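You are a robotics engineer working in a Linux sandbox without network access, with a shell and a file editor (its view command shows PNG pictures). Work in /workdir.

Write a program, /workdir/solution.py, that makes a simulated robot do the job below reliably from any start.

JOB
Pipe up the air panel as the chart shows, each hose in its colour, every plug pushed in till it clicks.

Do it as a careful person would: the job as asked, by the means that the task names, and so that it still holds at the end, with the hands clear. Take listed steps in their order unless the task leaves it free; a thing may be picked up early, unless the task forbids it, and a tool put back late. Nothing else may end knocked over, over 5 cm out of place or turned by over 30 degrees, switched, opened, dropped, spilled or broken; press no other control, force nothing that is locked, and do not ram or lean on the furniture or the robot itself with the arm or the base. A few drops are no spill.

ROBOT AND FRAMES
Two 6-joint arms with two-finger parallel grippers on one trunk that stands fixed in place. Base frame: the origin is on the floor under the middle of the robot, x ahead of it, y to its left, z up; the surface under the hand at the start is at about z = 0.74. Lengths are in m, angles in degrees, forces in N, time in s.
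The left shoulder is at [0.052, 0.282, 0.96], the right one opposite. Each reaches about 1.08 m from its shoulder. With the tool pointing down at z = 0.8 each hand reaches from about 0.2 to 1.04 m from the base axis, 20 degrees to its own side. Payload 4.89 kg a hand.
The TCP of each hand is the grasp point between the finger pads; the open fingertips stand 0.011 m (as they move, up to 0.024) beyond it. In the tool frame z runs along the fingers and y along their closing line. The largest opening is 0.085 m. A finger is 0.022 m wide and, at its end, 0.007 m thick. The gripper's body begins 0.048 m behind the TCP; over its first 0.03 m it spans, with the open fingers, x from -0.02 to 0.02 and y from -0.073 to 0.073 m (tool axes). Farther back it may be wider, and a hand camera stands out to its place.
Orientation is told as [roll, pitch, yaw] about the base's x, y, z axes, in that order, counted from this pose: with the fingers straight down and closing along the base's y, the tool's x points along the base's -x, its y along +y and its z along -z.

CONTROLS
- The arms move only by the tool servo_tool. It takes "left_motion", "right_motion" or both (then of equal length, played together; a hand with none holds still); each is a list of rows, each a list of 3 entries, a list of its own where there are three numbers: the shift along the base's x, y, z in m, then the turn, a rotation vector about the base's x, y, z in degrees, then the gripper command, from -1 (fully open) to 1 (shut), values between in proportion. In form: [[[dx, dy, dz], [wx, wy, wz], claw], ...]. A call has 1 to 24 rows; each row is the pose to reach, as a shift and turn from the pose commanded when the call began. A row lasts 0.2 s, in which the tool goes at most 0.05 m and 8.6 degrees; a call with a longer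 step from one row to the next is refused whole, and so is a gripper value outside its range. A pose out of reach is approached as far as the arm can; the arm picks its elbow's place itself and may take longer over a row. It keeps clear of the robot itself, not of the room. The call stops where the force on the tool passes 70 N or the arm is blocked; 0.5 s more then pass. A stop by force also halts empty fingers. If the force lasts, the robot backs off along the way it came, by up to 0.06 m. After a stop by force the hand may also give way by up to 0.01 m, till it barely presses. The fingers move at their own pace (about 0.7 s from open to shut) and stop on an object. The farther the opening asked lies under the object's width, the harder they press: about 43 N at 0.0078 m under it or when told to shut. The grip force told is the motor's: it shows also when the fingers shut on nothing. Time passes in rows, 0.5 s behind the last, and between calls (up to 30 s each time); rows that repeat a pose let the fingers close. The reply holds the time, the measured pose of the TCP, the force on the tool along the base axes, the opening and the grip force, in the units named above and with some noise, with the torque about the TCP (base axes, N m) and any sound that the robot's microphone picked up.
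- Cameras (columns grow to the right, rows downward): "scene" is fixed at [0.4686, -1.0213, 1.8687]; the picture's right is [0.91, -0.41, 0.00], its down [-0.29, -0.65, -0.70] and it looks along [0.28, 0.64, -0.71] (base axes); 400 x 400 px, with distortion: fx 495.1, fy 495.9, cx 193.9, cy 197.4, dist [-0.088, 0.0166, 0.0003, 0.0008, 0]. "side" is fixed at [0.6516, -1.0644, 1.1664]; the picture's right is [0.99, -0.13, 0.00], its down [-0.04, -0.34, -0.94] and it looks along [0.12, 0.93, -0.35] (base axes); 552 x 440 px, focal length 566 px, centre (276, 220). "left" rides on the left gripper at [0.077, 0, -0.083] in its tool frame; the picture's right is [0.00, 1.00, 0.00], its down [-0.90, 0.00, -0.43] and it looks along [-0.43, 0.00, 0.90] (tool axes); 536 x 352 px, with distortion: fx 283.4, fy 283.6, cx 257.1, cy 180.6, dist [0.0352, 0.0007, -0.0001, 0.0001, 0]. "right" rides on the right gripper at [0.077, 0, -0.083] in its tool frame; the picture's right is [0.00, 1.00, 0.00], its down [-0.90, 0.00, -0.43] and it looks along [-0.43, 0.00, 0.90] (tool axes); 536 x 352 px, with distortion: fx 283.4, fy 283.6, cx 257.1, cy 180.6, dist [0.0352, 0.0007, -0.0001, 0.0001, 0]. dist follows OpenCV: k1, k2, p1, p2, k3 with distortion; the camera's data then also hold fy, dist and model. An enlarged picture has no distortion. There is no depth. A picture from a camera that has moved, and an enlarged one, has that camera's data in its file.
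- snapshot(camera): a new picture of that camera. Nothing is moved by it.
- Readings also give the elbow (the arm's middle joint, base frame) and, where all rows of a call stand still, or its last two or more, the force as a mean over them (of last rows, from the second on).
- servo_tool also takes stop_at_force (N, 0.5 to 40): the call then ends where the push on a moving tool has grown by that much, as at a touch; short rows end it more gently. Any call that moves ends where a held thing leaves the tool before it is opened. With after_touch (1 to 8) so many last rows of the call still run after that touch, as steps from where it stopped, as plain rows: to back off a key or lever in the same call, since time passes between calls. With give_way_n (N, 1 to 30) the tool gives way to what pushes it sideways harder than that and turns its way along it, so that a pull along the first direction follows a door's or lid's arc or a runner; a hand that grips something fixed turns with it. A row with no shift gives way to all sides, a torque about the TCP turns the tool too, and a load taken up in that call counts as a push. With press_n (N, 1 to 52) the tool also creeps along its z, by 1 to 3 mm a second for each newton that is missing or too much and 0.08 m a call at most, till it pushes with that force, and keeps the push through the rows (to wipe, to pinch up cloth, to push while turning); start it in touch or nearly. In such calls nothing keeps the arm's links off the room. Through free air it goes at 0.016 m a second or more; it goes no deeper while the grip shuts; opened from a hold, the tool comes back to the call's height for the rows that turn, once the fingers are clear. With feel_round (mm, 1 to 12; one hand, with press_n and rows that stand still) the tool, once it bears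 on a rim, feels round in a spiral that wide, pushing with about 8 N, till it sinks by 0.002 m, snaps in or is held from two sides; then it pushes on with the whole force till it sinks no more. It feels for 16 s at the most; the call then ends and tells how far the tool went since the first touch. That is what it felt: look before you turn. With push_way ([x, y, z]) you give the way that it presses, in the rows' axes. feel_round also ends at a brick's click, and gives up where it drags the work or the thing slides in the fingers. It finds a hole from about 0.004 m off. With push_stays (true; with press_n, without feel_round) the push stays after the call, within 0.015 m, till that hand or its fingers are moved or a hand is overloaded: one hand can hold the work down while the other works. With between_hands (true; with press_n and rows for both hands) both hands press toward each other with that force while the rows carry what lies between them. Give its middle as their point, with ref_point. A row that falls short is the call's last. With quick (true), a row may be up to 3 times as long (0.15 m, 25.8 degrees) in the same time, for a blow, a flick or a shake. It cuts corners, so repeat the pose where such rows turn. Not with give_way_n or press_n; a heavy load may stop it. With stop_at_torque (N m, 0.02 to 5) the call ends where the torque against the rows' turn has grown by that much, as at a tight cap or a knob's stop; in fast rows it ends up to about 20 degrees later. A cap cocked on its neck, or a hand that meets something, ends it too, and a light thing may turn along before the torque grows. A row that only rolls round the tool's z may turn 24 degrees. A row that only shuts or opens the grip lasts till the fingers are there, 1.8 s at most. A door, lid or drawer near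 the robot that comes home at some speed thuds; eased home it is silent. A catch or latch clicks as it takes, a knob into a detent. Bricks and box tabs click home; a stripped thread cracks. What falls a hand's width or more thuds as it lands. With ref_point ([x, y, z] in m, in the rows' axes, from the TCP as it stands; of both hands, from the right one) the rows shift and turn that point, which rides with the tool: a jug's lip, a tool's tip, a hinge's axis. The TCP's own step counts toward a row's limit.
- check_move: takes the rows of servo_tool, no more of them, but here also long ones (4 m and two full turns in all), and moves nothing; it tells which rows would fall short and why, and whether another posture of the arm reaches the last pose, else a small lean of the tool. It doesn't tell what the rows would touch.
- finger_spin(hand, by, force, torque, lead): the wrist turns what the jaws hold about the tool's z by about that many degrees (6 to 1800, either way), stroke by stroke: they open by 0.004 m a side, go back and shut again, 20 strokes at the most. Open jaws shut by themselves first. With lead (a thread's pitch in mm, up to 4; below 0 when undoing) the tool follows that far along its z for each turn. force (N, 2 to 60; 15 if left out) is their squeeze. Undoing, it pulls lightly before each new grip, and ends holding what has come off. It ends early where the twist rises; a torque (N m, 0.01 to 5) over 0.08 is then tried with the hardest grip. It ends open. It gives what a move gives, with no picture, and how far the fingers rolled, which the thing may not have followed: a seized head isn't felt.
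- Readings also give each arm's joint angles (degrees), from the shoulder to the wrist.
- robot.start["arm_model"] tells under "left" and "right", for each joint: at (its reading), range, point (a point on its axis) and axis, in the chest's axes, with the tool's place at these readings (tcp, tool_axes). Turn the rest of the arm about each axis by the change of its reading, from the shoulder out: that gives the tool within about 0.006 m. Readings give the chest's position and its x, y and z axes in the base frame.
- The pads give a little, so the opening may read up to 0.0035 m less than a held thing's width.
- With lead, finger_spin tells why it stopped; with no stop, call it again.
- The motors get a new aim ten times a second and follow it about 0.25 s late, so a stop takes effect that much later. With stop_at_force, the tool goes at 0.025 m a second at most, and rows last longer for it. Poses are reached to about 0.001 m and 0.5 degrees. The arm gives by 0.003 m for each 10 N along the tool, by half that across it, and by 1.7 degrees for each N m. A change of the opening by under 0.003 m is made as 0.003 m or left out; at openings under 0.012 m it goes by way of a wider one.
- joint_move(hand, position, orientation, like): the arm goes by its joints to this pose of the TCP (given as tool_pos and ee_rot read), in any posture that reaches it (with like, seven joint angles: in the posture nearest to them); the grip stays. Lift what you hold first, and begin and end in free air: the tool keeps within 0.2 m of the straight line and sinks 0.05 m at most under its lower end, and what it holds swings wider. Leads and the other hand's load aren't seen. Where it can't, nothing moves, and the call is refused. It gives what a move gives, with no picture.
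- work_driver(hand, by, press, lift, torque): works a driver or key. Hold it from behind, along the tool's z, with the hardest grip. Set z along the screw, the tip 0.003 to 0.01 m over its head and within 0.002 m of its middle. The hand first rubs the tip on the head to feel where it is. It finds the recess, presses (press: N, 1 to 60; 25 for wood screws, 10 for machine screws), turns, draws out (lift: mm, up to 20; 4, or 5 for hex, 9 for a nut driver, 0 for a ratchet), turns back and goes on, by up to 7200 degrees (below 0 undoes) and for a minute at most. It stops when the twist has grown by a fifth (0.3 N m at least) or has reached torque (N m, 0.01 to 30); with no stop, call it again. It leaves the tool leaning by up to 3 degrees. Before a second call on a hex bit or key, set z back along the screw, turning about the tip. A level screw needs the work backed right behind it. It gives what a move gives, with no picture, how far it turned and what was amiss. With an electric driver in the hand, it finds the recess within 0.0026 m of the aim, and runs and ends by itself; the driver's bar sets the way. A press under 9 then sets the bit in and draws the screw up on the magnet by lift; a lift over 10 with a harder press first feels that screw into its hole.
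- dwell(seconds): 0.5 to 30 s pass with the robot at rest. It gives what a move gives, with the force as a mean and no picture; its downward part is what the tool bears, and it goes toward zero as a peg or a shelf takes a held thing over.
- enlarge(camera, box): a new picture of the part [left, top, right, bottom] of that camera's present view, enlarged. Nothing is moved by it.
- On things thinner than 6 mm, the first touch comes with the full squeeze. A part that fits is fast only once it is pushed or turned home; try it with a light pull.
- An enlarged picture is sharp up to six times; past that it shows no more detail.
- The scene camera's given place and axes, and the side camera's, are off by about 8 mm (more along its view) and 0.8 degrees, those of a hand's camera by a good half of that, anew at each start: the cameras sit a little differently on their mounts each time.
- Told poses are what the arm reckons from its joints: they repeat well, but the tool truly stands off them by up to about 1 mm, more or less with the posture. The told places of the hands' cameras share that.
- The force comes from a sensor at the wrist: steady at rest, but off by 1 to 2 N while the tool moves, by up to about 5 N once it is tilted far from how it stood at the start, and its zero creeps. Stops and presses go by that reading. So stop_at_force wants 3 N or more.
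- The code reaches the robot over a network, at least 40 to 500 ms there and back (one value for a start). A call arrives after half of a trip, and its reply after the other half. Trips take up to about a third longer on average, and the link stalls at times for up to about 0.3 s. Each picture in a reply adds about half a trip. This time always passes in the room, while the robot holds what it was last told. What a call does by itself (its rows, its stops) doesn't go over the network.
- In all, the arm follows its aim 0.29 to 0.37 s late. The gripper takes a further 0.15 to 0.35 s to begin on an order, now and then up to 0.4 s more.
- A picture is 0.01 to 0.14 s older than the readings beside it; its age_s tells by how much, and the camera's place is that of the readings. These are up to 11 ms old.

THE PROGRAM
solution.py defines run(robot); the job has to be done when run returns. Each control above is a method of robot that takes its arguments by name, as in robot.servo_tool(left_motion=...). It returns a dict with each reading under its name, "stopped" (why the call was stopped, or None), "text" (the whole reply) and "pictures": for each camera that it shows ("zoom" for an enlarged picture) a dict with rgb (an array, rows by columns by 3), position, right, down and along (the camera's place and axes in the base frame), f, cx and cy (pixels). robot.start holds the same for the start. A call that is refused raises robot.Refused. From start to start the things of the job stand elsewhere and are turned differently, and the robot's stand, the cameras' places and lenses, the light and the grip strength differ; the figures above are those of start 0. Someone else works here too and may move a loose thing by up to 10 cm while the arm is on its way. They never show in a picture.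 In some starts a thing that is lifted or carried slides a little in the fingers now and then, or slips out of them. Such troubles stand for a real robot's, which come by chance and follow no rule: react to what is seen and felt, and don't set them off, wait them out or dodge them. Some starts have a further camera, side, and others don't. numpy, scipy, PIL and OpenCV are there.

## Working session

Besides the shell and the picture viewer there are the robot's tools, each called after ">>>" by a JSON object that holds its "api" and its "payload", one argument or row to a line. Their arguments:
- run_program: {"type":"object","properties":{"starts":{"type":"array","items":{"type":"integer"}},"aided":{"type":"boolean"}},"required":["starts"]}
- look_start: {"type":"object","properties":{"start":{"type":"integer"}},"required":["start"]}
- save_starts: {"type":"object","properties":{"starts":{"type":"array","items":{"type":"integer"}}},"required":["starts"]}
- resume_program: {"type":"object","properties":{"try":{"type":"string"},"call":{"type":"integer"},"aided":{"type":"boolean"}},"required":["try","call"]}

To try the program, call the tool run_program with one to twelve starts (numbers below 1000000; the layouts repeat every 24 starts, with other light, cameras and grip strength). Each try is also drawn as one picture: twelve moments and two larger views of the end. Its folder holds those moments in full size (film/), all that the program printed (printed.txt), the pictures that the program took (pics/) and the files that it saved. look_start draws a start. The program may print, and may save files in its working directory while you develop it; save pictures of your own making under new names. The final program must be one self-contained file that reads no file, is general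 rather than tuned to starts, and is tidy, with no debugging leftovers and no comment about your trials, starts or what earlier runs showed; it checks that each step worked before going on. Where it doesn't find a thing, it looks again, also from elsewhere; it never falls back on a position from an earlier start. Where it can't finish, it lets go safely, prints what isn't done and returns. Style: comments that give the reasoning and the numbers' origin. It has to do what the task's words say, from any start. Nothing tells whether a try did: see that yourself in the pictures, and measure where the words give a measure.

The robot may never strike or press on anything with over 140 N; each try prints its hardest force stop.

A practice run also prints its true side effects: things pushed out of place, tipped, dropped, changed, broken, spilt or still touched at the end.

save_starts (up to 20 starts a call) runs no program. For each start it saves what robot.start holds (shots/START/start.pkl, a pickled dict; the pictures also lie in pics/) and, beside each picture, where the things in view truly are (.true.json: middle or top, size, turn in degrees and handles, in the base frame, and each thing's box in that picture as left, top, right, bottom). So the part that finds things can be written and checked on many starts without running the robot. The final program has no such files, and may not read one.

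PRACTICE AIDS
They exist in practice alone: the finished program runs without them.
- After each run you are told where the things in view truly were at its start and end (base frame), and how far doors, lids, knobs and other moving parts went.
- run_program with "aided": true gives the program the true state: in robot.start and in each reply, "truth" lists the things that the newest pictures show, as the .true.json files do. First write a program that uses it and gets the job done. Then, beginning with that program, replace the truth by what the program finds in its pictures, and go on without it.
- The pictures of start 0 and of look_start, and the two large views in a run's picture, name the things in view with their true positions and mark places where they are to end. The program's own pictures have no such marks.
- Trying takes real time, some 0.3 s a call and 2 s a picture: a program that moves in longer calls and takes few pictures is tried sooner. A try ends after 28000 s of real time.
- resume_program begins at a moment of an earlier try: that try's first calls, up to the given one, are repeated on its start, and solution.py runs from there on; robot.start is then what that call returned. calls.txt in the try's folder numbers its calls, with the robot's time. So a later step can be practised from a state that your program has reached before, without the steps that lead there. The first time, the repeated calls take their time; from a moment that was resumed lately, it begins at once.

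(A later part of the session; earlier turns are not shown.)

```bash
cd /workdir && cat src/p1*.py
```

```text
"""Pipe up the air panel as its chart shows.

Each arm serves the half of the panel on its own side. A plug is taken from the bench with the
hand slanted along it, so that a quarter turn stands it stem down with the hose clear of the
palm. While the first plug of a hose goes to its port, the other end is trailed out beside the
panel, where it can be taken in the same way. Everything is found with the hand cameras, which
are first calibrated on the panel's own ports.

Lengths are in m, angles in degrees, forces in N, all in the base frame unless said otherwise.
"""
import itertools
from contextlib import suppress

import cv2
import numpy as np
from scipy.optimize import least_squares
from scipy.spatial.transform import Rotation
import pickle  #DBG

# ---------------------------------------------------------------------------------------------
# The parts, as measured from enlarged pictures
# ---------------------------------------------------------------------------------------------

BENCH_Z = 0.74      # given with the job; only a first guess, the ports give the true height
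PORT_H = 0.054      # top of a port's blue ring over the bench
RING_R = 0.0085
RING_H = 0.003
PLATE_H = 0.006

# Panel frame: origin on the bench midway between the two AIR ports, u away from the robot,
# v to its left. Side +1 is the pusher half (left), -1 the gate half (right).
PORTS = {(side, name): (u, side * v) for side in (1, -1) for name, u, v in (
    ("AIR", 0, 0.023), ("P", 0, 0.107), ("A", 0, 0.150), ("B", 0, 0.193),
    ("OUT", 0.105, 0.085), ("IN", 0.105, 0.220 if side > 0 else 0.180))}
PLATE = (-0.055, 0.155, -0.31, 0.31)
# What stands on the plate, as boxes: u from, u to, v from, v to, height over the bench.
BRIGHT_FIXTURES = [
    (0.100, 0.141, -0.008, 0.008, 0.032),       # brass inlet
    (0.079, 0.131, 0.260, 0.272, 0.040),        # yellow plates on the cylinders' rods
    (0.079, 0.131, -0.232, -0.220, 0.040),
]
FIXTURES = BRIGHT_FIXTURES + [
    (-0.020, 0.020, -0.042, 0.042, 0.036),      # AIR block
    (0.020, 0.100, -0.022, 0.022, 0.046),       # regulator
    (0.052, 0.088, -0.018, 0.018, 0.058),       # its gauge
    (-0.015, 0.015, 0.090, 0.258, 0.042),       # valves with their coils and buttons
    (-0.015, 0.015, -0.258, -0.090, 0.042),
    (0.087, 0.123, 0.070, 0.262, 0.036),        # cylinders with their rods
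    (0.087, 0.123, -0.222, -0.070, 0.036),
]

# A plug is a hexagonal body with a steel stem in front and a ferrule for the hose behind.
# Its "centre" is the body's, its "axis" points to the stem's tip.
BODY_HALF = 0.012
BODY_R = 0.0075     # to a corner
BODY_FLAT = 0.0065  # to a flat
CHAMFER = 0.001      # round its back end
TIP = 0.024         # centre to the stem's tip
TAIL = 0.022        # centre to where the hose leaves the ferrule
# The turned parts, as radius against place along the axis.
STEM = [(0.0140, 0.00285), (0.0185, 0.00285), (0.0229, 0.00285), (TIP, 0.0018)]
FERRULE = [(-0.0130, 0.0047), (-0.0188, 0.0042), (-TAIL, 0.0027)]
HOSE_LEN = 0.285
HOSE_R = 0.002

# Hue ranges of the three plastics. The ports' rings are a paler blue within the same range.
HUES = {"blue": (198, 248), "green": (118, 184), "orange": (8, 38)}

UP = np.array([0.0, 0.0, 1.0])


class Setback(Exception):
    """A step did not work out; the state has to be looked at again before going on."""


# ---------------------------------------------------------------------------------------------
# Geometry
# ---------------------------------------------------------------------------------------------

def unit(v):
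    v = np.asarray(v, float)
    return v / np.maximum(np.linalg.norm(v, axis=-1, keepdims=True), 1e-12)


def dist(a, b):
    return np.linalg.norm(np.asarray(a) - np.asarray(b), axis=-1)


def turn(axis, angle):
    return Rotation.from_rotvec(unit(axis) * np.radians(angle)).as_matrix()


def turn_between(start, end):
    """Rotation vector, in degrees, that takes orientation start to end."""
    return Rotation.from_matrix(end @ start.T).as_rotvec(degrees=True)


def angle_between(a, b):
    return np.degrees(np.arccos(np.clip(unit(a) @ unit(b), -1, 1)))


def level(azimuth):
    """The level unit vector at this angle from the base's x."""
    return np.array([np.cos(np.radians(azimuth)), np.sin(np.radians(azimuth)), 0.0])


def azimuth_of(v):
    return np.degrees(np.arctan2(v[1], v[0]))


def frame(z, x):
    """Orientation with this z axis and its x axis as near to x as can be."""
    z = unit(z)
    x = unit(x - z * (x @ z))
    return np.stack([x, np.cross(z, x), z], 1)


def slanted(azimuth, tilt):
    """Tool leaning by tilt from straight down toward azimuth, its closing line level.

    With a positive tilt the camera hangs under the hand, with a negative one it rides on top.
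    """
    c, s = np.cos(np.radians(tilt)), np.sin(np.radians(tilt))
    return frame(level(azimuth) * s - UP * c, -level(azimuth) * c - UP * s)


def blend(start, end, t):
    """The pose at fraction t of the straight way between two poses (position, orientation)."""
    part = Rotation.from_rotvec(turn_between(start[1], end[1]) * t, degrees=True).as_matrix()
    return start[0] + (end[0] - start[0]) * t, part @ start[1]


class Linkage:
    """Kinematics of one arm, sized from the robot's own arm model.

    The left arm mirrors the right one, so both are worked out as a right arm. The wrist is kept
    in the posture that it starts in, which is the one that reaches farthest.
    """

    def __init__(self, start, name):
        model = start["arm_model"][name]
        used = [0, 1, 3, 4, 5, 6]   # the model's third joint is a dummy
        self.mirror = np.diag([1.0, -1.0 if name == "left" else 1.0, 1.0])
        point = np.array(model["point"])[used] @ self.mirror
        axis = np.array(model["axis"])[used] @ self.mirror
        across = axis[1] * np.sign(axis[1, 1])

        def span(a, b):
            return np.linalg.norm((b - a) - across * ((b - a) @ across))

        self.base = point[0] + np.array(start["chest position"]) @ self.mirror
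        self.upper, self.fore = span(point[0], point[2]), span(point[2], point[3])
        self.offset = (point[4] - point[0]) @ across
        self.knuckle = abs((point[5] - point[4]) @ axis[4])
        self.hand = abs((np.array(model["tcp"]) @ self.mirror - point[4]) @ axis[5])
        self.low, self.high = np.array(model["range"])[used].T
        self.foot = self.base @ self.mirror

    def forward(self, joints):
        """For rows of joint angles: TCPs, orientations, and points along forearm and wrist."""
        q = np.radians(np.atleast_2d(joints)).T[:, :, None]
        out = np.cos(q[0]) * [1, 0, 0] + np.sin(q[0]) * [0, 1, 0]
        side = np.cross(UP, out)
        elbow = self.base + self.upper * (np.sin(q[1]) * out + np.cos(q[1]) * UP)
        wrist = elbow + self.fore * (np.sin(q[1] + q[2]) * out + np.cos(q[1] + q[2]) * UP)
        dip = q[1] + q[2] - q[3]
        link = np.cos(dip) * out - np.sin(dip) * UP
        z = side * np.cos(q[4]) - (np.sin(dip) * out + np.cos(dip) * UP) * np.sin(q[4])
        x = -link * np.cos(q[5]) - np.cross(z, link) * np.sin(q[5])
        bend = wrist + self.offset * side
        tcp = bend + self.knuckle * link + self.hand * z
        limb = [elbow + (wrist - elbow) * t for t in (0.4, 0.6, 0.8)]
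        limb += [wrist - 0.02 * side, (wrist + bend) / 2, bend - 0.02 * link, bend + 0.04 * link]
        axes = np.stack([x, np.cross(z, x), z], 2)
        return tcp @ self.mirror, self.mirror @ axes @ self.mirror, np.stack(limb, 1) @ self.mirror

    def inverse(self, pose, spare=0.0):
        """Joint angles for a pose, or None. spare keeps that many degrees more off the limits."""
        p, axes = self.mirror @ pose[0], self.mirror @ pose[1] @ self.mirror
        x, z = axes[:, 0], axes[:, 2]
        w = p - self.hand * z - self.base
        radius = np.hypot(w[0], w[1])
        if radius < 2 * self.offset:
            return None
        swing = np.arctan2(w[1], w[0]) - np.arcsin(self.offset / radius)
        out = np.array([np.cos(swing), np.sin(swing), 0.0])
        side = np.array([-out[1], out[0], 0.0])
        if abs(z @ side) > 0.95:    # near where two wrist axes line up and the joints race
            return None
        dip = np.arctan2(-z @ out, -z[2])
        link = np.cos(dip) * out - np.sin(dip) * UP
        w = w - self.knuckle * link
        ahead, high = w @ out, w[2]
        cos = (ahead**2 + high**2 - self.upper**2 - self.fore**2) / (2 * self.upper * self.fore)
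        if abs(cos) > 1:
            return None
        elbow = np.arccos(cos)
        lift = np.arctan2(ahead, high) - np.arctan2(self.fore * np.sin(elbow),
                                                    self.upper + self.fore * cos)
        q = np.degrees([swing, lift, elbow, lift + elbow - dip, np.arccos(z @ side),
                        np.arctan2(-x @ np.cross(z, link), -x @ link)])
        # A nearly straight elbow leaves no reach for corrections, so it gets the widest berth.
        margin = np.array([2, 2, 6, 2, 2, 2]) + spare * np.array([1, 1, 2, 1, 1, 1])
        return q if np.all(q > self.low + margin) and np.all(q < self.high - 2 - spare) else None


class View:
    """A picture with its camera. fix is the mount's error: shift and turn in camera axes."""

    def __init__(self, picture, fix=None):
        self.picture = picture
        self.rgb = np.asarray(picture["rgb"])
        self.position = np.array(picture["position"], float)
        self.axes = frame(unit(picture["along"]), np.array(picture["right"], float))
        if fix is not None:
            self.position = self.position + self.axes @ fix[:3]
            self.axes = self.axes @ Rotation.from_rotvec(fix[3:]).as_matrix()
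        self.focal = np.array([picture["f"], picture.get("fy", picture["f"])], float)
        # The camera's data count from the picture's corner, array indices from a pixel's middle.
        self.centre = np.array([picture["cx"], picture["cy"]], float) - 0.5
        self.lens = np.array(picture.get("dist", np.zeros(5)), float)
        self.size = np.array(self.rgb.shape[1::-1])
        self.tints = {}
        self.hidden = {colour: False for colour in HUES}

    def distort(self, xy):
        k1, k2, p1, p2, k3 = self.lens
        x, y = xy[..., 0], xy[..., 1]
        r = np.minimum(x * x + y * y, 2.0)  # the lens model only holds within the picture
        gain = 1 + r * (k1 + r * (k2 + r * k3))
        return np.stack([x * gain + 2 * p1 * x * y + p2 * (r + 2 * x * x),
                         y * gain + p1 * (r + 2 * y * y) + 2 * p2 * x * y], -1)

    def project(self, points):
        local = (np.asarray(points) - self.position) @ self.axes
        xy = local[..., :2] / np.maximum(local[..., 2:], 1e-3)
        return self.centre + self.focal * self.distort(xy)

    def ray(self, pixels):
        seen = (np.asarray(pixels, float) - self.centre) / self.focal
        xy = seen
        for _ in range(8):
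            xy = xy + seen - self.distort(xy)
        return unit(xy @ self.axes[:, :2].T + self.axes[:, 2])

    def at_height(self, pixels, z):
        """Where the pixels' rays meet the level z; far away for rays that do not point down."""
        ray = self.ray(pixels)
        return self.position + ray * ((z - self.position[2]) / np.minimum(ray[..., 2:], -0.02))

    def scale(self, points):
        """Pixels per metre at these points."""
        return self.focal[0] / np.maximum((np.asarray(points) - self.position) @ self.axes[:, 2], 1e-3)

    def shows(self, points, border=2):
        pixels = self.project(points)
        return np.all((pixels > border) & (pixels < self.size - 1 - border), axis=-1)

    def tint(self, colour, allow_glare=True):
        """Per pixel, how strongly it has this colour: 0 for grey or another hue, about 0.7 for
        the plastic, in sun or shade alike."""
        if (colour, allow_glare) not in self.tints:
            rgb = cv2.GaussianBlur(self.rgb.astype(np.float32), (0, 0), 0.7)
            hue = cv2.cvtColor(rgb, cv2.COLOR_RGB2HSV)[..., 0]
            top = rgb.max(2)
            # Near the top of the camera's range a colour pales to about half, and its hue
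            # drifts by some 10 degrees.
            glare = np.clip((top - 200) / 45, 0, 1) * allow_glare
            low, high = HUES[colour]
            gate = np.clip((np.minimum(hue - low, high - hue) + 11 * glare) / 6 + 0.5, 0, 1)
            purity = (top - rgb.min(2)) / (top + 18)    # 18 mutes dark grain
            self.tints[colour, allow_glare] = gate * np.minimum(purity * (1 + 0.7 * glare), 0.8)
        return self.tints[colour, allow_glare]

    def blueness(self):
        return cv2.GaussianBlur(self.rgb[..., 2].astype(np.float32) - self.rgb[..., 0], (0, 0), 0.7)

    def loose(self, colour):
        """The tint, less the parts that are marked as showing something else of that colour."""
        return self.tint(colour) * ~np.asarray(self.hidden[colour])

    def mask(self, colour):
        # Grey things under a colour cast stay below 0.25, plastic in glare above 0.4.
        return (self.loose(colour) > 0.34).astype(np.uint8)
```

```bash
cd /workdir && cat src/p2.py
```

```text
# ---------------------------------------------------------------------------------------------
# Finding the panel, and calibrating a hand camera on it
# ---------------------------------------------------------------------------------------------

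def sample(image, pixels):
    """An image's values at any array of pixel positions; 0 outside it."""
    flat = np.clip(pixels, -9, 9999).reshape(-1, 2).astype(np.float32)
    block = np.resize(flat, (len(flat) // 256 + 1, 256, 2))     # remap wants a picture's shape
    values = cv2.remap(image, block, None, cv2.INTER_LINEAR).reshape(-1, *image.shape[2:])
    return values[:len(flat)].reshape(pixels.shape[:-1] + image.shape[2:])


def circle(count):
    angles = np.arange(count) * 2 * np.pi / count
    return np.stack([np.cos(angles), np.sin(angles), 0 * angles], 1)


class Panel:
    """Where the panel stands: its origin on the bench and its yaw."""

    def __init__(self, origin, yaw):
        self.origin, self.yaw = np.array(origin, float), yaw
        self.axes = turn(UP, yaw)
        self.bench = self.origin[2]

    def at(self, u, v, height=0.0):
        return self.origin + self.axes @ [u, v, height]

    def local(self, points):
        return (np.asarray(points) - self.origin) @ self.axes

    def port(self, key):
        """The middle of a port's mouth."""
        return self.at(*PORTS[key], PORT_H)

    def floor(self, points):
        """Height of what a loose thing rests on at these points: the plate or the bench."""
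        u, v, _ = np.moveaxis(self.local(points), -1, 0)
        on_plate = (u > PLATE[0]) & (u < PLATE[1]) & (v > PLATE[2]) & (v < PLATE[3])
        return self.bench + PLATE_H * on_plate


def find_panel(view):
    """The panel from the pattern of its rings, or None if too few of them show."""
    corners = view.at_height(view.size * np.array([[0, 0], [0, 1], [1, 0], [1, 1]]), BENCH_Z + PORT_H)
    low, high = np.clip([corners.min(0), corners.max(0)], [0.2, -1, 0], [1.2, 1, 1])
    x, y = np.meshgrid(np.arange(low[0], high[0], 0.001), np.arange(low[1], high[1], 0.001), indexing="ij")
    grid = np.stack([x, y, np.full_like(x, BENCH_Z + PORT_H)], -1)
    blue = sample(view.blueness(), view.project(grid))
    # On this millimetre plan a ring is blue all round at 5 mm from its middle, and not at 15 mm.
    ring, beyond = (np.sort([np.roll(blue, np.round(r * d[:2]).astype(int), (0, 1))
                             for d in circle(12)], axis=0) for r in (5, 15))
    score = cv2.GaussianBlur(ring[2] - beyond[-2], (0, 0), 1.5)
    peaks = (score > 12) & (score == cv2.dilate(score, np.ones((21, 21))))
    rings = grid[peaks][np.argsort(-score[peaks])[:20]] @ [1, 1j, 0]
    ports = np.array(list(PORTS.values())) @ [1, 1j]
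    best, most = None, 5
    for a, b in itertools.combinations(rings, 2):
        for p, q in itertools.permutations(ports, 2):
            # The uncalibrated camera may misjudge sizes by 5 %; the panel faces the robot.
            spin = (b - a) / (q - p)
            if abs(q - p) > 0.08 and abs(abs(spin) - 1) < 0.06 and spin.real > 0.5:
                origin = (a + b - (p + q) * spin) / 2
                gaps = np.abs(origin + ports[:, None] * spin - rings).min(1)
                hits = np.clip(1.2 - gaps / 0.008, 0, 1).sum()
                if hits > most:
                    best = Panel([origin.real, origin.imag, BENCH_Z], np.angle(spin, deg=True))
                    most = hits
    return best


def find_mouth(view, guess, within):
    """The middle of the port's mouth that lies within so far of guess, or None if it is hidden.

    It goes by the ring's inner edge, 4.1 mm from the middle, where white turns blue. That edge
    lies flat in the ring's top, so unlike the outline it is a true circle from any side.
    """
    if not view.shows(guess, RING_R * view.scale(guess)):
        return None
    blue = view.blueness()
    spokes = circle(24)
    steps = np.arange(-within, within + 1e-6, 0.0005)
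    tries = guess + np.array([[dx, dy, 0] for dx in steps for dy in steps])
    inner, outer = (sample(blue, view.project(tries[:, None] + r * spokes)) for r in (0.0028, 0.0057))
    contrast = np.quantile(outer - inner, 0.3, axis=1)
    if contrast.max() < 20:
        return None
    middle = tries[contrast.argmax()]
    radii = np.linspace(0.0024, 0.0060, 37)
    for _ in range(3):
        profile = sample(blue, view.project(middle + spokes[:, None] * radii[:, None]))
        rise = np.clip(np.diff(profile), 0, None) ** 2 + 1e-9
        edge = rise @ (radii[1:] + radii[:-1]) / 2 / rise.sum(1)
        clear = profile[:, -5:].mean(1) - profile[:, :5].mean(1) > 0.5 * contrast.max()
        if clear.sum() < 17:
            return None
        terms = (spokes + UP)[clear]
        fit = np.linalg.lstsq(terms, edge[clear], rcond=None)[0]
        middle = middle + fit * [1, 1, 0]
    round_enough = np.std(terms @ fit - edge[clear]) < 0.0003 and abs(fit[2] - 0.0041) < 0.0007
    return middle if round_enough else None


def calibrate(sightings, panel):
    """Fit the camera mount's error and the panel's place to sightings (picture, port, pixel).

    Returns the mount's fix, the panel, and the typical miss in m.
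    """
    def misses(x):
        fitted = Panel(x[6:9], x[9])
        views = {id(picture): View(picture, x[:6]) for picture, _, _ in sightings}
        return np.array([(views[id(picture)].project(fitted.port(key)) - pixel)
                         / views[id(picture)].scale(fitted.port(key)) for picture, key, pixel in sightings])

    def residuals(x):
        # Told poses are true to a few tenths of a millimetre; mounts to 5 mm and half a degree.
        return np.concatenate([misses(x).ravel() / 0.0003, x[:3] / 0.005, x[3:6] / 0.009])

    first = np.concatenate([np.zeros(6), panel.origin, [panel.yaw]])
    x = least_squares(residuals, first, loss="soft_l1", f_scale=2, x_scale=[0.001] * 9 + [0.1]).x
    return x[:6], Panel(x[6:9], x[9]), np.median(np.linalg.norm(misses(x), axis=1))


# ---------------------------------------------------------------------------------------------
# Reading the chart
# ---------------------------------------------------------------------------------------------

class Chart:
    """Where the chart stands: the middle of its lower edge and its yaw.

    It is an A3 board that leans back, and shows the panel from above with the front edge down.
    """
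    WIDTH, HEIGHT, LEAN = 0.424, 0.303, 30
    # Each port's dot on the board: off it, to the left of the middle, up from the lower edge.
    DOTS = np.array([[0, 0.731 * v, 0.099 + 1.045 * u] for u, v in PORTS.values()])

    def __init__(self, origin, yaw):
        self.origin, self.yaw = np.array(origin, float), yaw
        self.axes = turn(UP, yaw) @ turn([0, 1, 0], self.LEAN)

    def at(self, points):
        return self.origin + np.asarray(points) @ self.axes.T

    def outline(self):
        half = self.WIDTH / 2
        return self.at([[0, -half, 0], [0, half, 0], [0, half, self.HEIGHT], [0, -half, self.HEIGHT]])


def coloured_lines(view):
    """Each thin coloured stroke in the picture: its colour and the pixels of its two ends."""
    lines = []
    for colour in HUES:
        # Taking off the local ground keeps a colour cast on the paper from counting.
        stroke = cv2.morphologyEx(view.tint(colour, allow_glare=False), cv2.MORPH_TOPHAT, np.ones((17, 17))) > 0.17
        for contour in cv2.findContours(stroke.astype(np.uint8), cv2.RETR_EXTERNAL, cv2.CHAIN_APPROX_NONE)[0]:
            hull = cv2.convexHull(contour)[:, 0].astype(float)
            spans = dist(hull[:, None], hull)
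            if spans.max() > 0.035 * view.focal[0] and cv2.contourArea(contour) > 8:
                lines.append((colour, hull[list(np.unravel_index(spans.argmax(), spans.shape))]))
    return lines


def read_chart(view, bench):
    """The chart and its list of (colour, port, port); None unless every port has its line."""
    lines = coloured_lines(view)
    if len(lines) < len(PORTS) // 2:
        return None
    ends = np.concatenate([pixels for _, pixels in lines])
    canvas = np.ones(view.rgb.shape[:2], np.uint8)
    canvas[ends[:, 1].astype(int), ends[:, 0].astype(int)] = 0
    nearness = np.clip(1 - cv2.distanceTransform(canvas, cv2.DIST_L2, 3) / (0.035 * view.focal[0]), 0, 1)
    places = np.array([[x, y, bench] for x in np.arange(0.8, 1.45, 0.012) for y in np.arange(-0.6, 0.6, 0.012)])
    guesses = []
    for yaw in range(-45, 46, 5):
        score = sample(nearness, view.project(places[:, None] + Chart([0, 0, 0], yaw).at(Chart.DOTS))).sum(1)
        guesses.append((score.max(), *places[score.argmax(), :2], yaw))

    def misses(x):
        """From each dot to each end of a line, in m on the board."""
        dots = Chart([x[0], x[1], bench], x[2]).at(Chart.DOTS)
        return (view.project(dots)[:, None] - ends) / view.scale(dots)[:, None, None]

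    def residuals(x):
        offsets = misses(x)
        return offsets[np.arange(len(offsets)), np.linalg.norm(offsets, axis=2).argmin(1)].ravel()

    x = least_squares(residuals, max(guesses)[1:], loss="soft_l1", f_scale=0.004, x_scale=[0.01, 0.01, 3]).x
    gaps = np.linalg.norm(misses(x), axis=2).T.reshape(len(lines), 2, -1)
    keys = list(PORTS)
    # Dots are 31 mm apart at the least, so an end within 13 mm of one is beyond doubt.
    wiring = [(colour, *(keys[k] for k in gap.argmin(1)))
              for (colour, _), gap in zip(lines, gaps) if gap.min(1).max() < 0.013]
    if sorted(key for _, *pair in wiring for key in pair) != sorted(keys):
        return None
    return Chart([x[0], x[1], bench], x[2]), wiring


# ---------------------------------------------------------------------------------------------
# Finding and measuring plugs
# ---------------------------------------------------------------------------------------------

class Plug:
    """A plug's pose. The columns of axes run to the stem's tip, to a corner and to a flat."""
    RIM = BODY_R * circle(6)[:, [2, 0, 1]]
    FRONT = RIM + [BODY_HALF, 0, 0]
    SHOULDER = RIM - [BODY_HALF - CHAMFER, 0, 0]
    BACK = RIM * (1 - CHAMFER / BODY_R) - [BODY_HALF, 0, 0]
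    CORNERS = np.concatenate([FRONT, SHOULDER, BACK])

    def __init__(self, colour, centre, axes):
        self.colour, self.centre, self.axes = colour, np.array(centre, float), axes
        self.axis = axes[:, 0]

    @classmethod
    def lying(cls, colour, centre, azimuth):
        return cls(colour, centre, turn(UP, azimuth))

    def at(self, points):
        return self.centre + np.asarray(points) @ self.axes.T

    def tip(self):
        return self.centre + TIP * self.axis

    def nudged(self, change):
        """Shifted along and turned about its own axes by these six numbers."""
        spin = Rotation.from_rotvec(change[3:], degrees=True).as_matrix()
        return Plug(self.colour, self.at(change[:3]), self.axes @ spin)

    def carried(self, start, end):
        """Where it gets to in a hand that goes from pose start to pose end."""
        spin = end[1] @ start[1].T
        return Plug(self.colour, end[0] + spin @ (self.centre - start[0]), spin @ self.axes)

    def edges(self, eye, held):
        """The edges that show from eye, in its own axes, as pieces of about 6 mm.

        The body's outline is left out for a held plug, since it sinks into the pads there.
        """
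        eye = (eye - self.centre) @ self.axes
        facing = unit(self.RIM + np.roll(self.RIM, -1, 0)) @ eye > BODY_FLAT + 0.15 * np.linalg.norm(eye)
        pieces = []
        for k in range(6):
            if (facing[k] and facing[k - 1]) or ((facing[k] or facing[k - 1]) and not held):
                pieces += [self.RIM[k] + [[x, 0, 0], [x + 0.007, 0, 0]] for x in (-0.010, -0.003, 0.004)]
            if facing[k]:
                pieces += [np.array([[0.9, 0.1], [0.1, 0.9]]) @ ring[[k, (k + 1) % 6]]
                           for ring in (self.FRONT, self.SHOULDER, self.BACK)]
        toward = unit(eye * [0, 1, 1])
        aside = np.cross([1, 0, 0], toward)
        for profile in (STEM, FERRULE):
            for sign in (1, -1):
                flank = [[x, 0, 0] + sign * r * aside for x, r in profile]
                pieces += list(zip(flank, flank[1:]))
            # The two ends lie on the axis, deeper than the body's faces, so they tell the pitch
            # best and count twice.
            x, r = profile[-1]
            nearer = 1 if x < 0 else np.sign(x - eye[0])
            pieces += [[x, 0, 0] + 0.9 * r * (nearer * toward + np.outer(span, aside))
                       for span in ((-0.6, 0), (0, 0.6))]
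        return np.array(pieces)

    def pitch(self):
        """How far the stem points below level."""
        return np.degrees(np.arcsin(-self.axis[2]))

    def flipped(self):
        return self.nudged([0, 0, 0, 0, 0, 180])


def covered(view, points, border=0.0):
    """The part of the picture that the hull of these points covers, with a border in m."""
    canvas = np.zeros(view.rgb.shape[:2], np.uint8)
    pixels = np.clip(view.project(points), -3000, 3000)
    hull = cv2.convexHull(pixels.round().astype(np.int32))
    cv2.fillConvexPoly(canvas, hull, 1)
    if border:
        cv2.polylines(canvas, [hull], True, 1, int(np.clip(2 * border * np.median(view.scale(points)), 1, 250)))
    return canvas > 0


def silhouette(view, plug, within):
    """The corners of the patch of a plug's colour that lies within so far of where it is
    thought to be, or None if there is no such patch."""
    corners = plug.at(plug.CORNERS)
    patch = view.mask(plug.colour) * covered(view, corners, within)
    disc = cv2.getStructuringElement(cv2.MORPH_ELLIPSE, (int(0.0035 * view.scale(plug.centre)) * 2 + 1,) * 2)
    # Opening wipes out hoses; growing the rest back gives the body its corners again.
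    core = cv2.morphologyEx(cv2.morphologyEx(patch, cv2.MORPH_CLOSE, np.ones((3, 3))), cv2.MORPH_OPEN, disc)
    count, labels = cv2.connectedComponents(core)
    if count < 2:
        return None
    inside = np.bincount(labels[covered(view, corners, 0.002)], minlength=count)[1:]
    # A hose that lies across the body cuts its patch in two.
    own = (inside == inside.max()) | (inside > 0.8 * np.bincount(labels.ravel())[1:])
    body = cv2.dilate(np.append(0, own).astype(np.uint8)[labels], disc[::2, ::2]) * patch
    return cv2.convexHull(cv2.findNonZero(body))[:, 0]


def fit_outline(views, plug, spread, within):
    """Fit a plug to its silhouettes in one or more views.

    spread tells how far each of the six numbers of Plug.nudged may be off. Returns the plug and
    the typical miss in m, which is infinite if a view has no such patch.
    """
    hulls = [silhouette(view, plug, within) for view in views]
    if any(hull is None for hull in hulls):
        return plug, np.inf
    ways = circle(32)[:, :2].T
    extents = [(hull @ ways).max(0) for hull in hulls]
    scale = views[0].scale(plug.centre)

    def misses(x):
        # The seventh number is how far blur has swollen the patch.
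        corners = plug.nudged(x[:6] * spread).at(plug.CORNERS)
        return np.ravel([(view.project(corners) @ ways).max(0) + x[6] - extent
                         for view, extent in zip(views, extents)]) / scale

    noise = 0.0003 + 0.5 / scale
    x = least_squares(lambda x: np.concatenate([np.arcsinh(misses(x) / noise), x]), np.zeros(7)).x
    return plug.nudged(x[:6] * spread), np.mean(np.abs(misses(x)))


def hose_behind(view, plug):
    """How much more hose shows behind the ferrule than beyond the stem: about 0.6 if the plug
    is the right way round. The hose leaves the ferrule straight and may bend away soon after."""
    def shown(sign):
        fans = [plug.at([[sign * d, k * (d - 0.016), 0] for k in np.linspace(-0.3, 0.3, 7)])
                for d in (0.025, 0.027, 0.029, 0.032, 0.036, 0.040)]
        return sample(view.loose(plug.colour), view.project(fans)).max(1).mean()

    return shown(-1) - shown(1)


def pinpoint(views, guess, sight):
    """The whole pose of a loose plug from two close views, or None if it doesn't show.

    guess took it to lie flat on the bench, so it may be anywhere up the line of sight.
    """
    steps = np.arange(-0.024, 0.025, 0.002)
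    aside = np.array([[x, y, 0] for x in steps for y in steps])
    rises = np.arange(-0.008, 0.08, 0.002)
    tries = guess.centre + aside[:, None] + np.outer(rises, sight / sight[2])
    # Under this blur a body's middle keeps 0.8 of its colour and a hose 0.3.
    fill = np.min([sample(cv2.GaussianBlur(view.mask(guess.colour).astype(np.float32), (0, 0),
                                           0.005 * view.scale(guess.centre)), view.project(tries))
                   for view in views], axis=0)
    best = (fill - 2 * np.linalg.norm(aside, axis=1)[:, None]).argmax()
    if fill.flat[best] < 0.5:
        return None
    flat = Plug.lying(guess.colour, tries.reshape(-1, 3)[best], azimuth_of(guess.axis))
    spread = np.array([0.01, 0.01, 0.01, 12, 25, 30])
    fits = [fit_outline(views, flat.nudged([0, 0, 0, 0, pitch, 0]), spread, 0.006) for pitch in (0, 30, -30, 60, -60)]
    plug, miss = fit_outline(views, min(fits, key=lambda fit: fit[1])[0], spread, 0.003)
    behind = np.mean([hose_behind(view, plug) for view in views])
    note('pinpoint', plug.centre, round(azimuth_of(plug.axis)), round(plug.pitch(), 1), 'miss', round(miss * 1000, 2), 'behind', round(behind, 2), 'fill', round(fill.flat[best], 2))  #DBG
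    if miss > 0.0011:
        return None
    return plug.flipped() if behind < -0.1 else plug


def match_edges(view, pieces, placed, mean, cover, spread):
    """The numbers that lay a model's edges on the picture's, the share of the edges that then
    show, and a score to compare searches by.

    pieces are straight edges; placed(points, tries) puts the model's points into the room, once
    for each row of numbers. The search starts from a normal cloud (mean, cover) and holds the
    numbers to about spread from 0. Neighbouring edges are only a millimetre apart, so the cloud
    is drawn together round its best rows, rather than one guess pulled to the nearest edges.
    """
    # The square root lifts edges in the shade to the strength of those in the sun.
    image = np.sqrt(view.rgb.astype(np.float32) + 10)
    spots = (pieces[:, :1] + np.linspace(0, 1, 7)[:, None] * (pieces[:, 1:] - pieces[:, :1])).reshape(-1, 3)
    first = placed(spots, mean[None])[0]
    scale = np.mean(view.scale(first))
    drawn = view.project(first).reshape(len(pieces), 7, 2)
    across = unit(drawn[:, -1] - drawn[:, 0]) @ [[0, 1], [-1, 0]]

    def strength(slopes, tries, aside=0.0):
        pixels = view.project(placed(spots, tries)).reshape(len(tries), *drawn.shape) + aside * across[:, None]
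        rise = sum(sample(slope, pixels).mean(2) * across[:, [k]] for k, slope in enumerate(slopes))
        return np.linalg.norm(rise, axis=2) * max(1, 0.00013 * scale)

    dice = np.random.default_rng(0)
    for blur in np.geomspace(0.00025, 0.00009, 20):
        slopes = np.gradient(cv2.GaussianBlur(image, (0, 0), max(0.7, blur * scale)), axis=(1, 0))
        tries = dice.multivariate_normal(mean, cover, 700, method="eigh")
        score = 4 * np.log1p(strength(slopes, tries) / 0.06).sum(1) - 0.5 * np.sum((tries / spread) ** 2, axis=1)
        steps = tries[np.argsort(-score)[:40]] - mean
        mean, cover = mean + steps.mean(0), 0.15 * cover + 0.85 * steps.T @ steps / len(steps)
    beside = max(2.5, 0.0004 * scale)
    before, on, after = (strength(slopes, mean[None], d)[0] for d in (-beside, 0, beside))
    return mean, np.mean(on > 0.02 + 1.1 * np.maximum(before, after)), score.max()


def fit_edges(view, plug, prior, spread, held, slack=0.0005):
    """Refine a plug that is right to about slack across the line of sight; returns it with
    match_edges' share and score."""
    def placed(points, tries):
        spin = Rotation.from_rotvec(tries[:, 3:], degrees=True).as_matrix()
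        return prior.at(points @ spin.transpose(0, 2, 1) + tries[:, None, :3])

    mean = np.concatenate([plug.centre - prior.centre, turn_between(prior.axes, plug.axes)]).reshape(2, 3) @ prior.axes
    # An outline leaves the distance, the roll and the pitch open, and fixes the rest well.
    sight = np.concatenate([unit(plug.centre - view.position) @ prior.axes, np.zeros(3)])
    cover = np.diag([slack, slack, slack, 5, 5, 1.5]) ** 2 + np.outer(sight, sight) * 0.002**2
    change, *quality = match_edges(view, plug.edges(view.position, held), placed, mean.ravel(), cover, spread)
    return prior.nudged(change), *quality


def fit_held(view, prior):
    """The plug between the pads, near prior, and the share of its edges that show.

    It may have slid or swung in the pads' plane, so the search starts from its outline at
    several pitches. In deep shade the outline may be lost, so it starts from prior as well.
    """
    spread = np.array([0.005, 0.002, 0.003, 8, 10, 1.5])
    closing = unit(view.axes[:, 0])
    fits = [fit_edges(view, prior, prior, spread, True, 0.001)]
    for swings in ((0, 11, -11), (24, -24, 38, -38)):
        for swing in swings:
            first = Plug(prior.colour, prior.centre, turn(closing, swing) @ prior.axes)
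            outline, miss = fit_outline([view], first, spread * [1, 1, 1, 0.1, 0.1, 0.5], 0.010)
            if miss < np.inf:
                fits.append(fit_edges(view, outline, prior, spread, True))
        plug, share, _ = max(fits, key=lambda fit: fit[2])
        if share > 0.65 and angle_between(plug.axis, prior.axis) < 14:
            break
    # Shut fingers with nothing between them have enough straight edges to pass for half a plug.
    coloured = np.sum(view.tint(plug.colour) * covered(view, plug.at(plug.CORNERS)))
    return plug, share * (coloured > 0.12 * np.sum(covered(view, plug.at(plug.CORNERS))))


def ring_edges(view, mouth):
    """The edges of a port's ring that show, from the middle of its mouth: those on the camera's
    side, and those that a plug in it would hide."""
    toward = unit((view.position - mouth) * [1, 1, 0])
    rim = circle(16) @ np.stack([toward, np.cross(UP, toward), UP]) * RING_R / np.cos(np.pi / 16) ** 0.67
    top = np.stack([rim, np.roll(rim, -1, 0)], 1)
    near = top.mean(1) @ toward > 0.3 * RING_R
    flanks = [sign * RING_R * np.cross(UP, toward) - np.outer(span, UP)
              for sign in (1, -1) for span in ((0.0003, RING_H / 2), (RING_H / 2, RING_H - 0.0003))]
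    return np.concatenate([top[near], top[near] - UP * RING_H, flanks]), top[~near]


def fit_ring(view, guess):
    """The middle of a port's mouth from close by, and the share of the ring's edges that show.

    The ring's size in the picture gives its distance, as the plug's gives the plug's, so what
    error is left in the camera's place is the same for both and drops out.
    """
    shift, share, _ = match_edges(view, np.concatenate(ring_edges(view, guess)),
                                  lambda points, tries: guess + points + tries[:, None],
                                  np.zeros(3), np.eye(3) * 0.0012**2, np.full(3, 0.0012))
    return guess + shift, share


def fit_seated(view, mouth, colour):
    """How far the body of the plug in a port stands off the ring, to about 0.4 mm in a flat
    view; infinite if no plug of this colour shows there. Ring and plug are fitted as one, so the
    camera's error drops out."""
    def placed(points, tries):
        # The numbers are the shift of both, then the plug's lift and its roll.
        spin = Rotation.from_rotvec(np.radians(tries[:, [4]]) * UP).as_matrix()
        moved = points @ spin.transpose(0, 2, 1) + tries[:, None, [3]] * UP
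        return mouth + tries[:, None, :3] + np.where(points[:, [2]] > 1e-6, moved, points)

    # A hose behind the port fills a third of the body's width at the most.
    aside = unit(np.cross(view.position - mouth, UP))
    body = [mouth + z * UP + y * aside for z in np.linspace(0.011, 0.022, 6) for y in (-0.005, -0.002, 0.002, 0.005)]
    if np.mean(sample(view.tint(colour), view.project(body)) > 0.25) < 0.6:
        return np.inf
    fits = []
    for roll, lift in [(roll, lift) for roll in (0, 20, 40) for lift in (0, 0.003)] + [(15, 0.007)]:
        plug = Plug(colour, (BODY_HALF + 1e-5) * UP, frame(level(roll), -UP))
        pieces = plug.at(plug.edges(view.position - mouth, held=False))
        pieces = np.concatenate([pieces[pieces[:, :, 2].min(1) > 0], ring_edges(view, mouth)[0]])
        numbers, _, score = match_edges(view, pieces, placed, np.array([0, 0, 0, lift, 0]),
                                        np.diag([0.0008, 0.0008, 0.0008, 0.001, 7]) ** 2,
                                        np.array([0.001, 0.001, 0.001, 0.005, 15]))
        fits.append((score / len(pieces), numbers[3]))
    return max(fits)[1]


def find_lying(view, panel):
    """The plugs that lie in view, each with its doubt (0 to 9), and points of the loose hoses
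    by colour."""
    rim = view.size * np.array([[a, b] for a in (0, 0.5, 1) for b in (0, 0.5, 1)])
    rim = view.at_height(rim, panel.bench)
    low, high = np.clip([rim.min(0), rim.max(0)], view.position - 0.45, view.position + 0.45)
    x, y = np.meshgrid(np.arange(low[0], high[0], 0.001), np.arange(low[1], high[1], 0.001), indexing="ij")
    grid = np.stack([x, y, x], -1)
    grid[..., 2] = panel.floor(grid) + BODY_FLAT
    pixels = view.project(grid)
    # On this millimetre plan a body fills 22 by 12 cells, and its colour ends short of 38 by 22.
    cells = np.mgrid[-24:25, -24:25]
    templates = {}
    for azimuth in range(0, 180, 15):
        along, aside = (np.abs(np.tensordot(level(a)[:2], cells, 1)) for a in (azimuth, azimuth + 90))
        parts = [(along < 11) & (aside < 6), (along < 12) & (aside > 10.5) & (aside < 14),
                 (along > 17.5) & (along < 21) & (aside < 7)]
        templates[azimuth] = sum(w * part / part.sum() for w, part in zip((1, -0.6, -0.6), parts))
    plugs, hoses = [], {}
    for colour in HUES:
        plan = sample(view.mask(colour).astype(np.float32), pixels)
        hoses[colour] = grid[::2, ::2][plan[::2, ::2] > 0.5] - UP * (BODY_FLAT - HOSE_R)
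        scores = np.array([cv2.filter2D(plan, -1, t, borderType=cv2.BORDER_CONSTANT) for t in templates.values()])
        score = cv2.GaussianBlur(scores.max(0), (0, 0), 1.5)
        for i, j in np.argwhere((score > 0.5) & (score == cv2.dilate(score, np.ones((19, 19))))):
            plug = Plug.lying(colour, grid[i, j], list(templates)[scores[:, i, j].argmax()])
            plug, miss = fit_outline([view], plug, [0.004, 0.004, 0.001, 3, 2, 15], 0.004)
            if miss > 0.002 or not view.shows(plug.at(plug.CORNERS)).all():
                continue
            behind = hose_behind(view, plug)
            plug = plug.flipped() if behind < 0 else plug
            # A plug in plain view scores over 0.9, a bend of hose near the camera up to 0.7.
            plug.doubt = 20 * max(0.85 - score[i, j], 0) + 2 * (abs(behind) < 0.2 or miss > 0.0013)
            plug.score = score[i, j]  #DBG
            if all(dist(plug.centre, other.centre) > 0.008 for other in plugs):
                plugs.append(plug)
    return plugs, hoses


def joined(view, colour, start, end):
    """Whether a hose runs from one point to the other. Gaps as long as a ferrule are bridged."""
    reach = int(0.007 * view.scale(start)) * 2 + 1
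    strokes = cv2.dilate((view.tint(colour) > 0.28).astype(np.uint8),
                         cv2.getStructuringElement(cv2.MORPH_ELLIPSE, (reach, reach)))
    labels = cv2.connectedComponents(strokes)[1]
    near = [set(labels[covered(view, point + 0.001 * circle(4), 0.006)]) - {0} for point in (start, end)]
    return bool(near[0] & near[1])


def hide_fixed(view, panel, chart, filled):
    """Mark where colour in the picture belongs to the chart, the panel or a seated plug."""
    def hide(colour, points):
        if view.shows(points, -30).any():
            view.hidden[colour] = view.hidden[colour] | covered(view, points, 0.002)

    if chart:
        view.hidden = dict.fromkeys(HUES, covered(view, chart.outline(), 0.003))
    for key in PORTS:
        rim = panel.port(key) + RING_R * circle(8)
        hide("blue", np.concatenate([rim, rim - RING_H * UP]))
        if key in filled:
            hide(filled[key], np.concatenate([rim, rim + 2 * BODY_HALF * UP]))
    for box in BRIGHT_FIXTURES:
        hide("orange", np.array([panel.at(*c) for c in itertools.product(box[:2], box[2:4], (0.012, box[4]))]))
    return view
```

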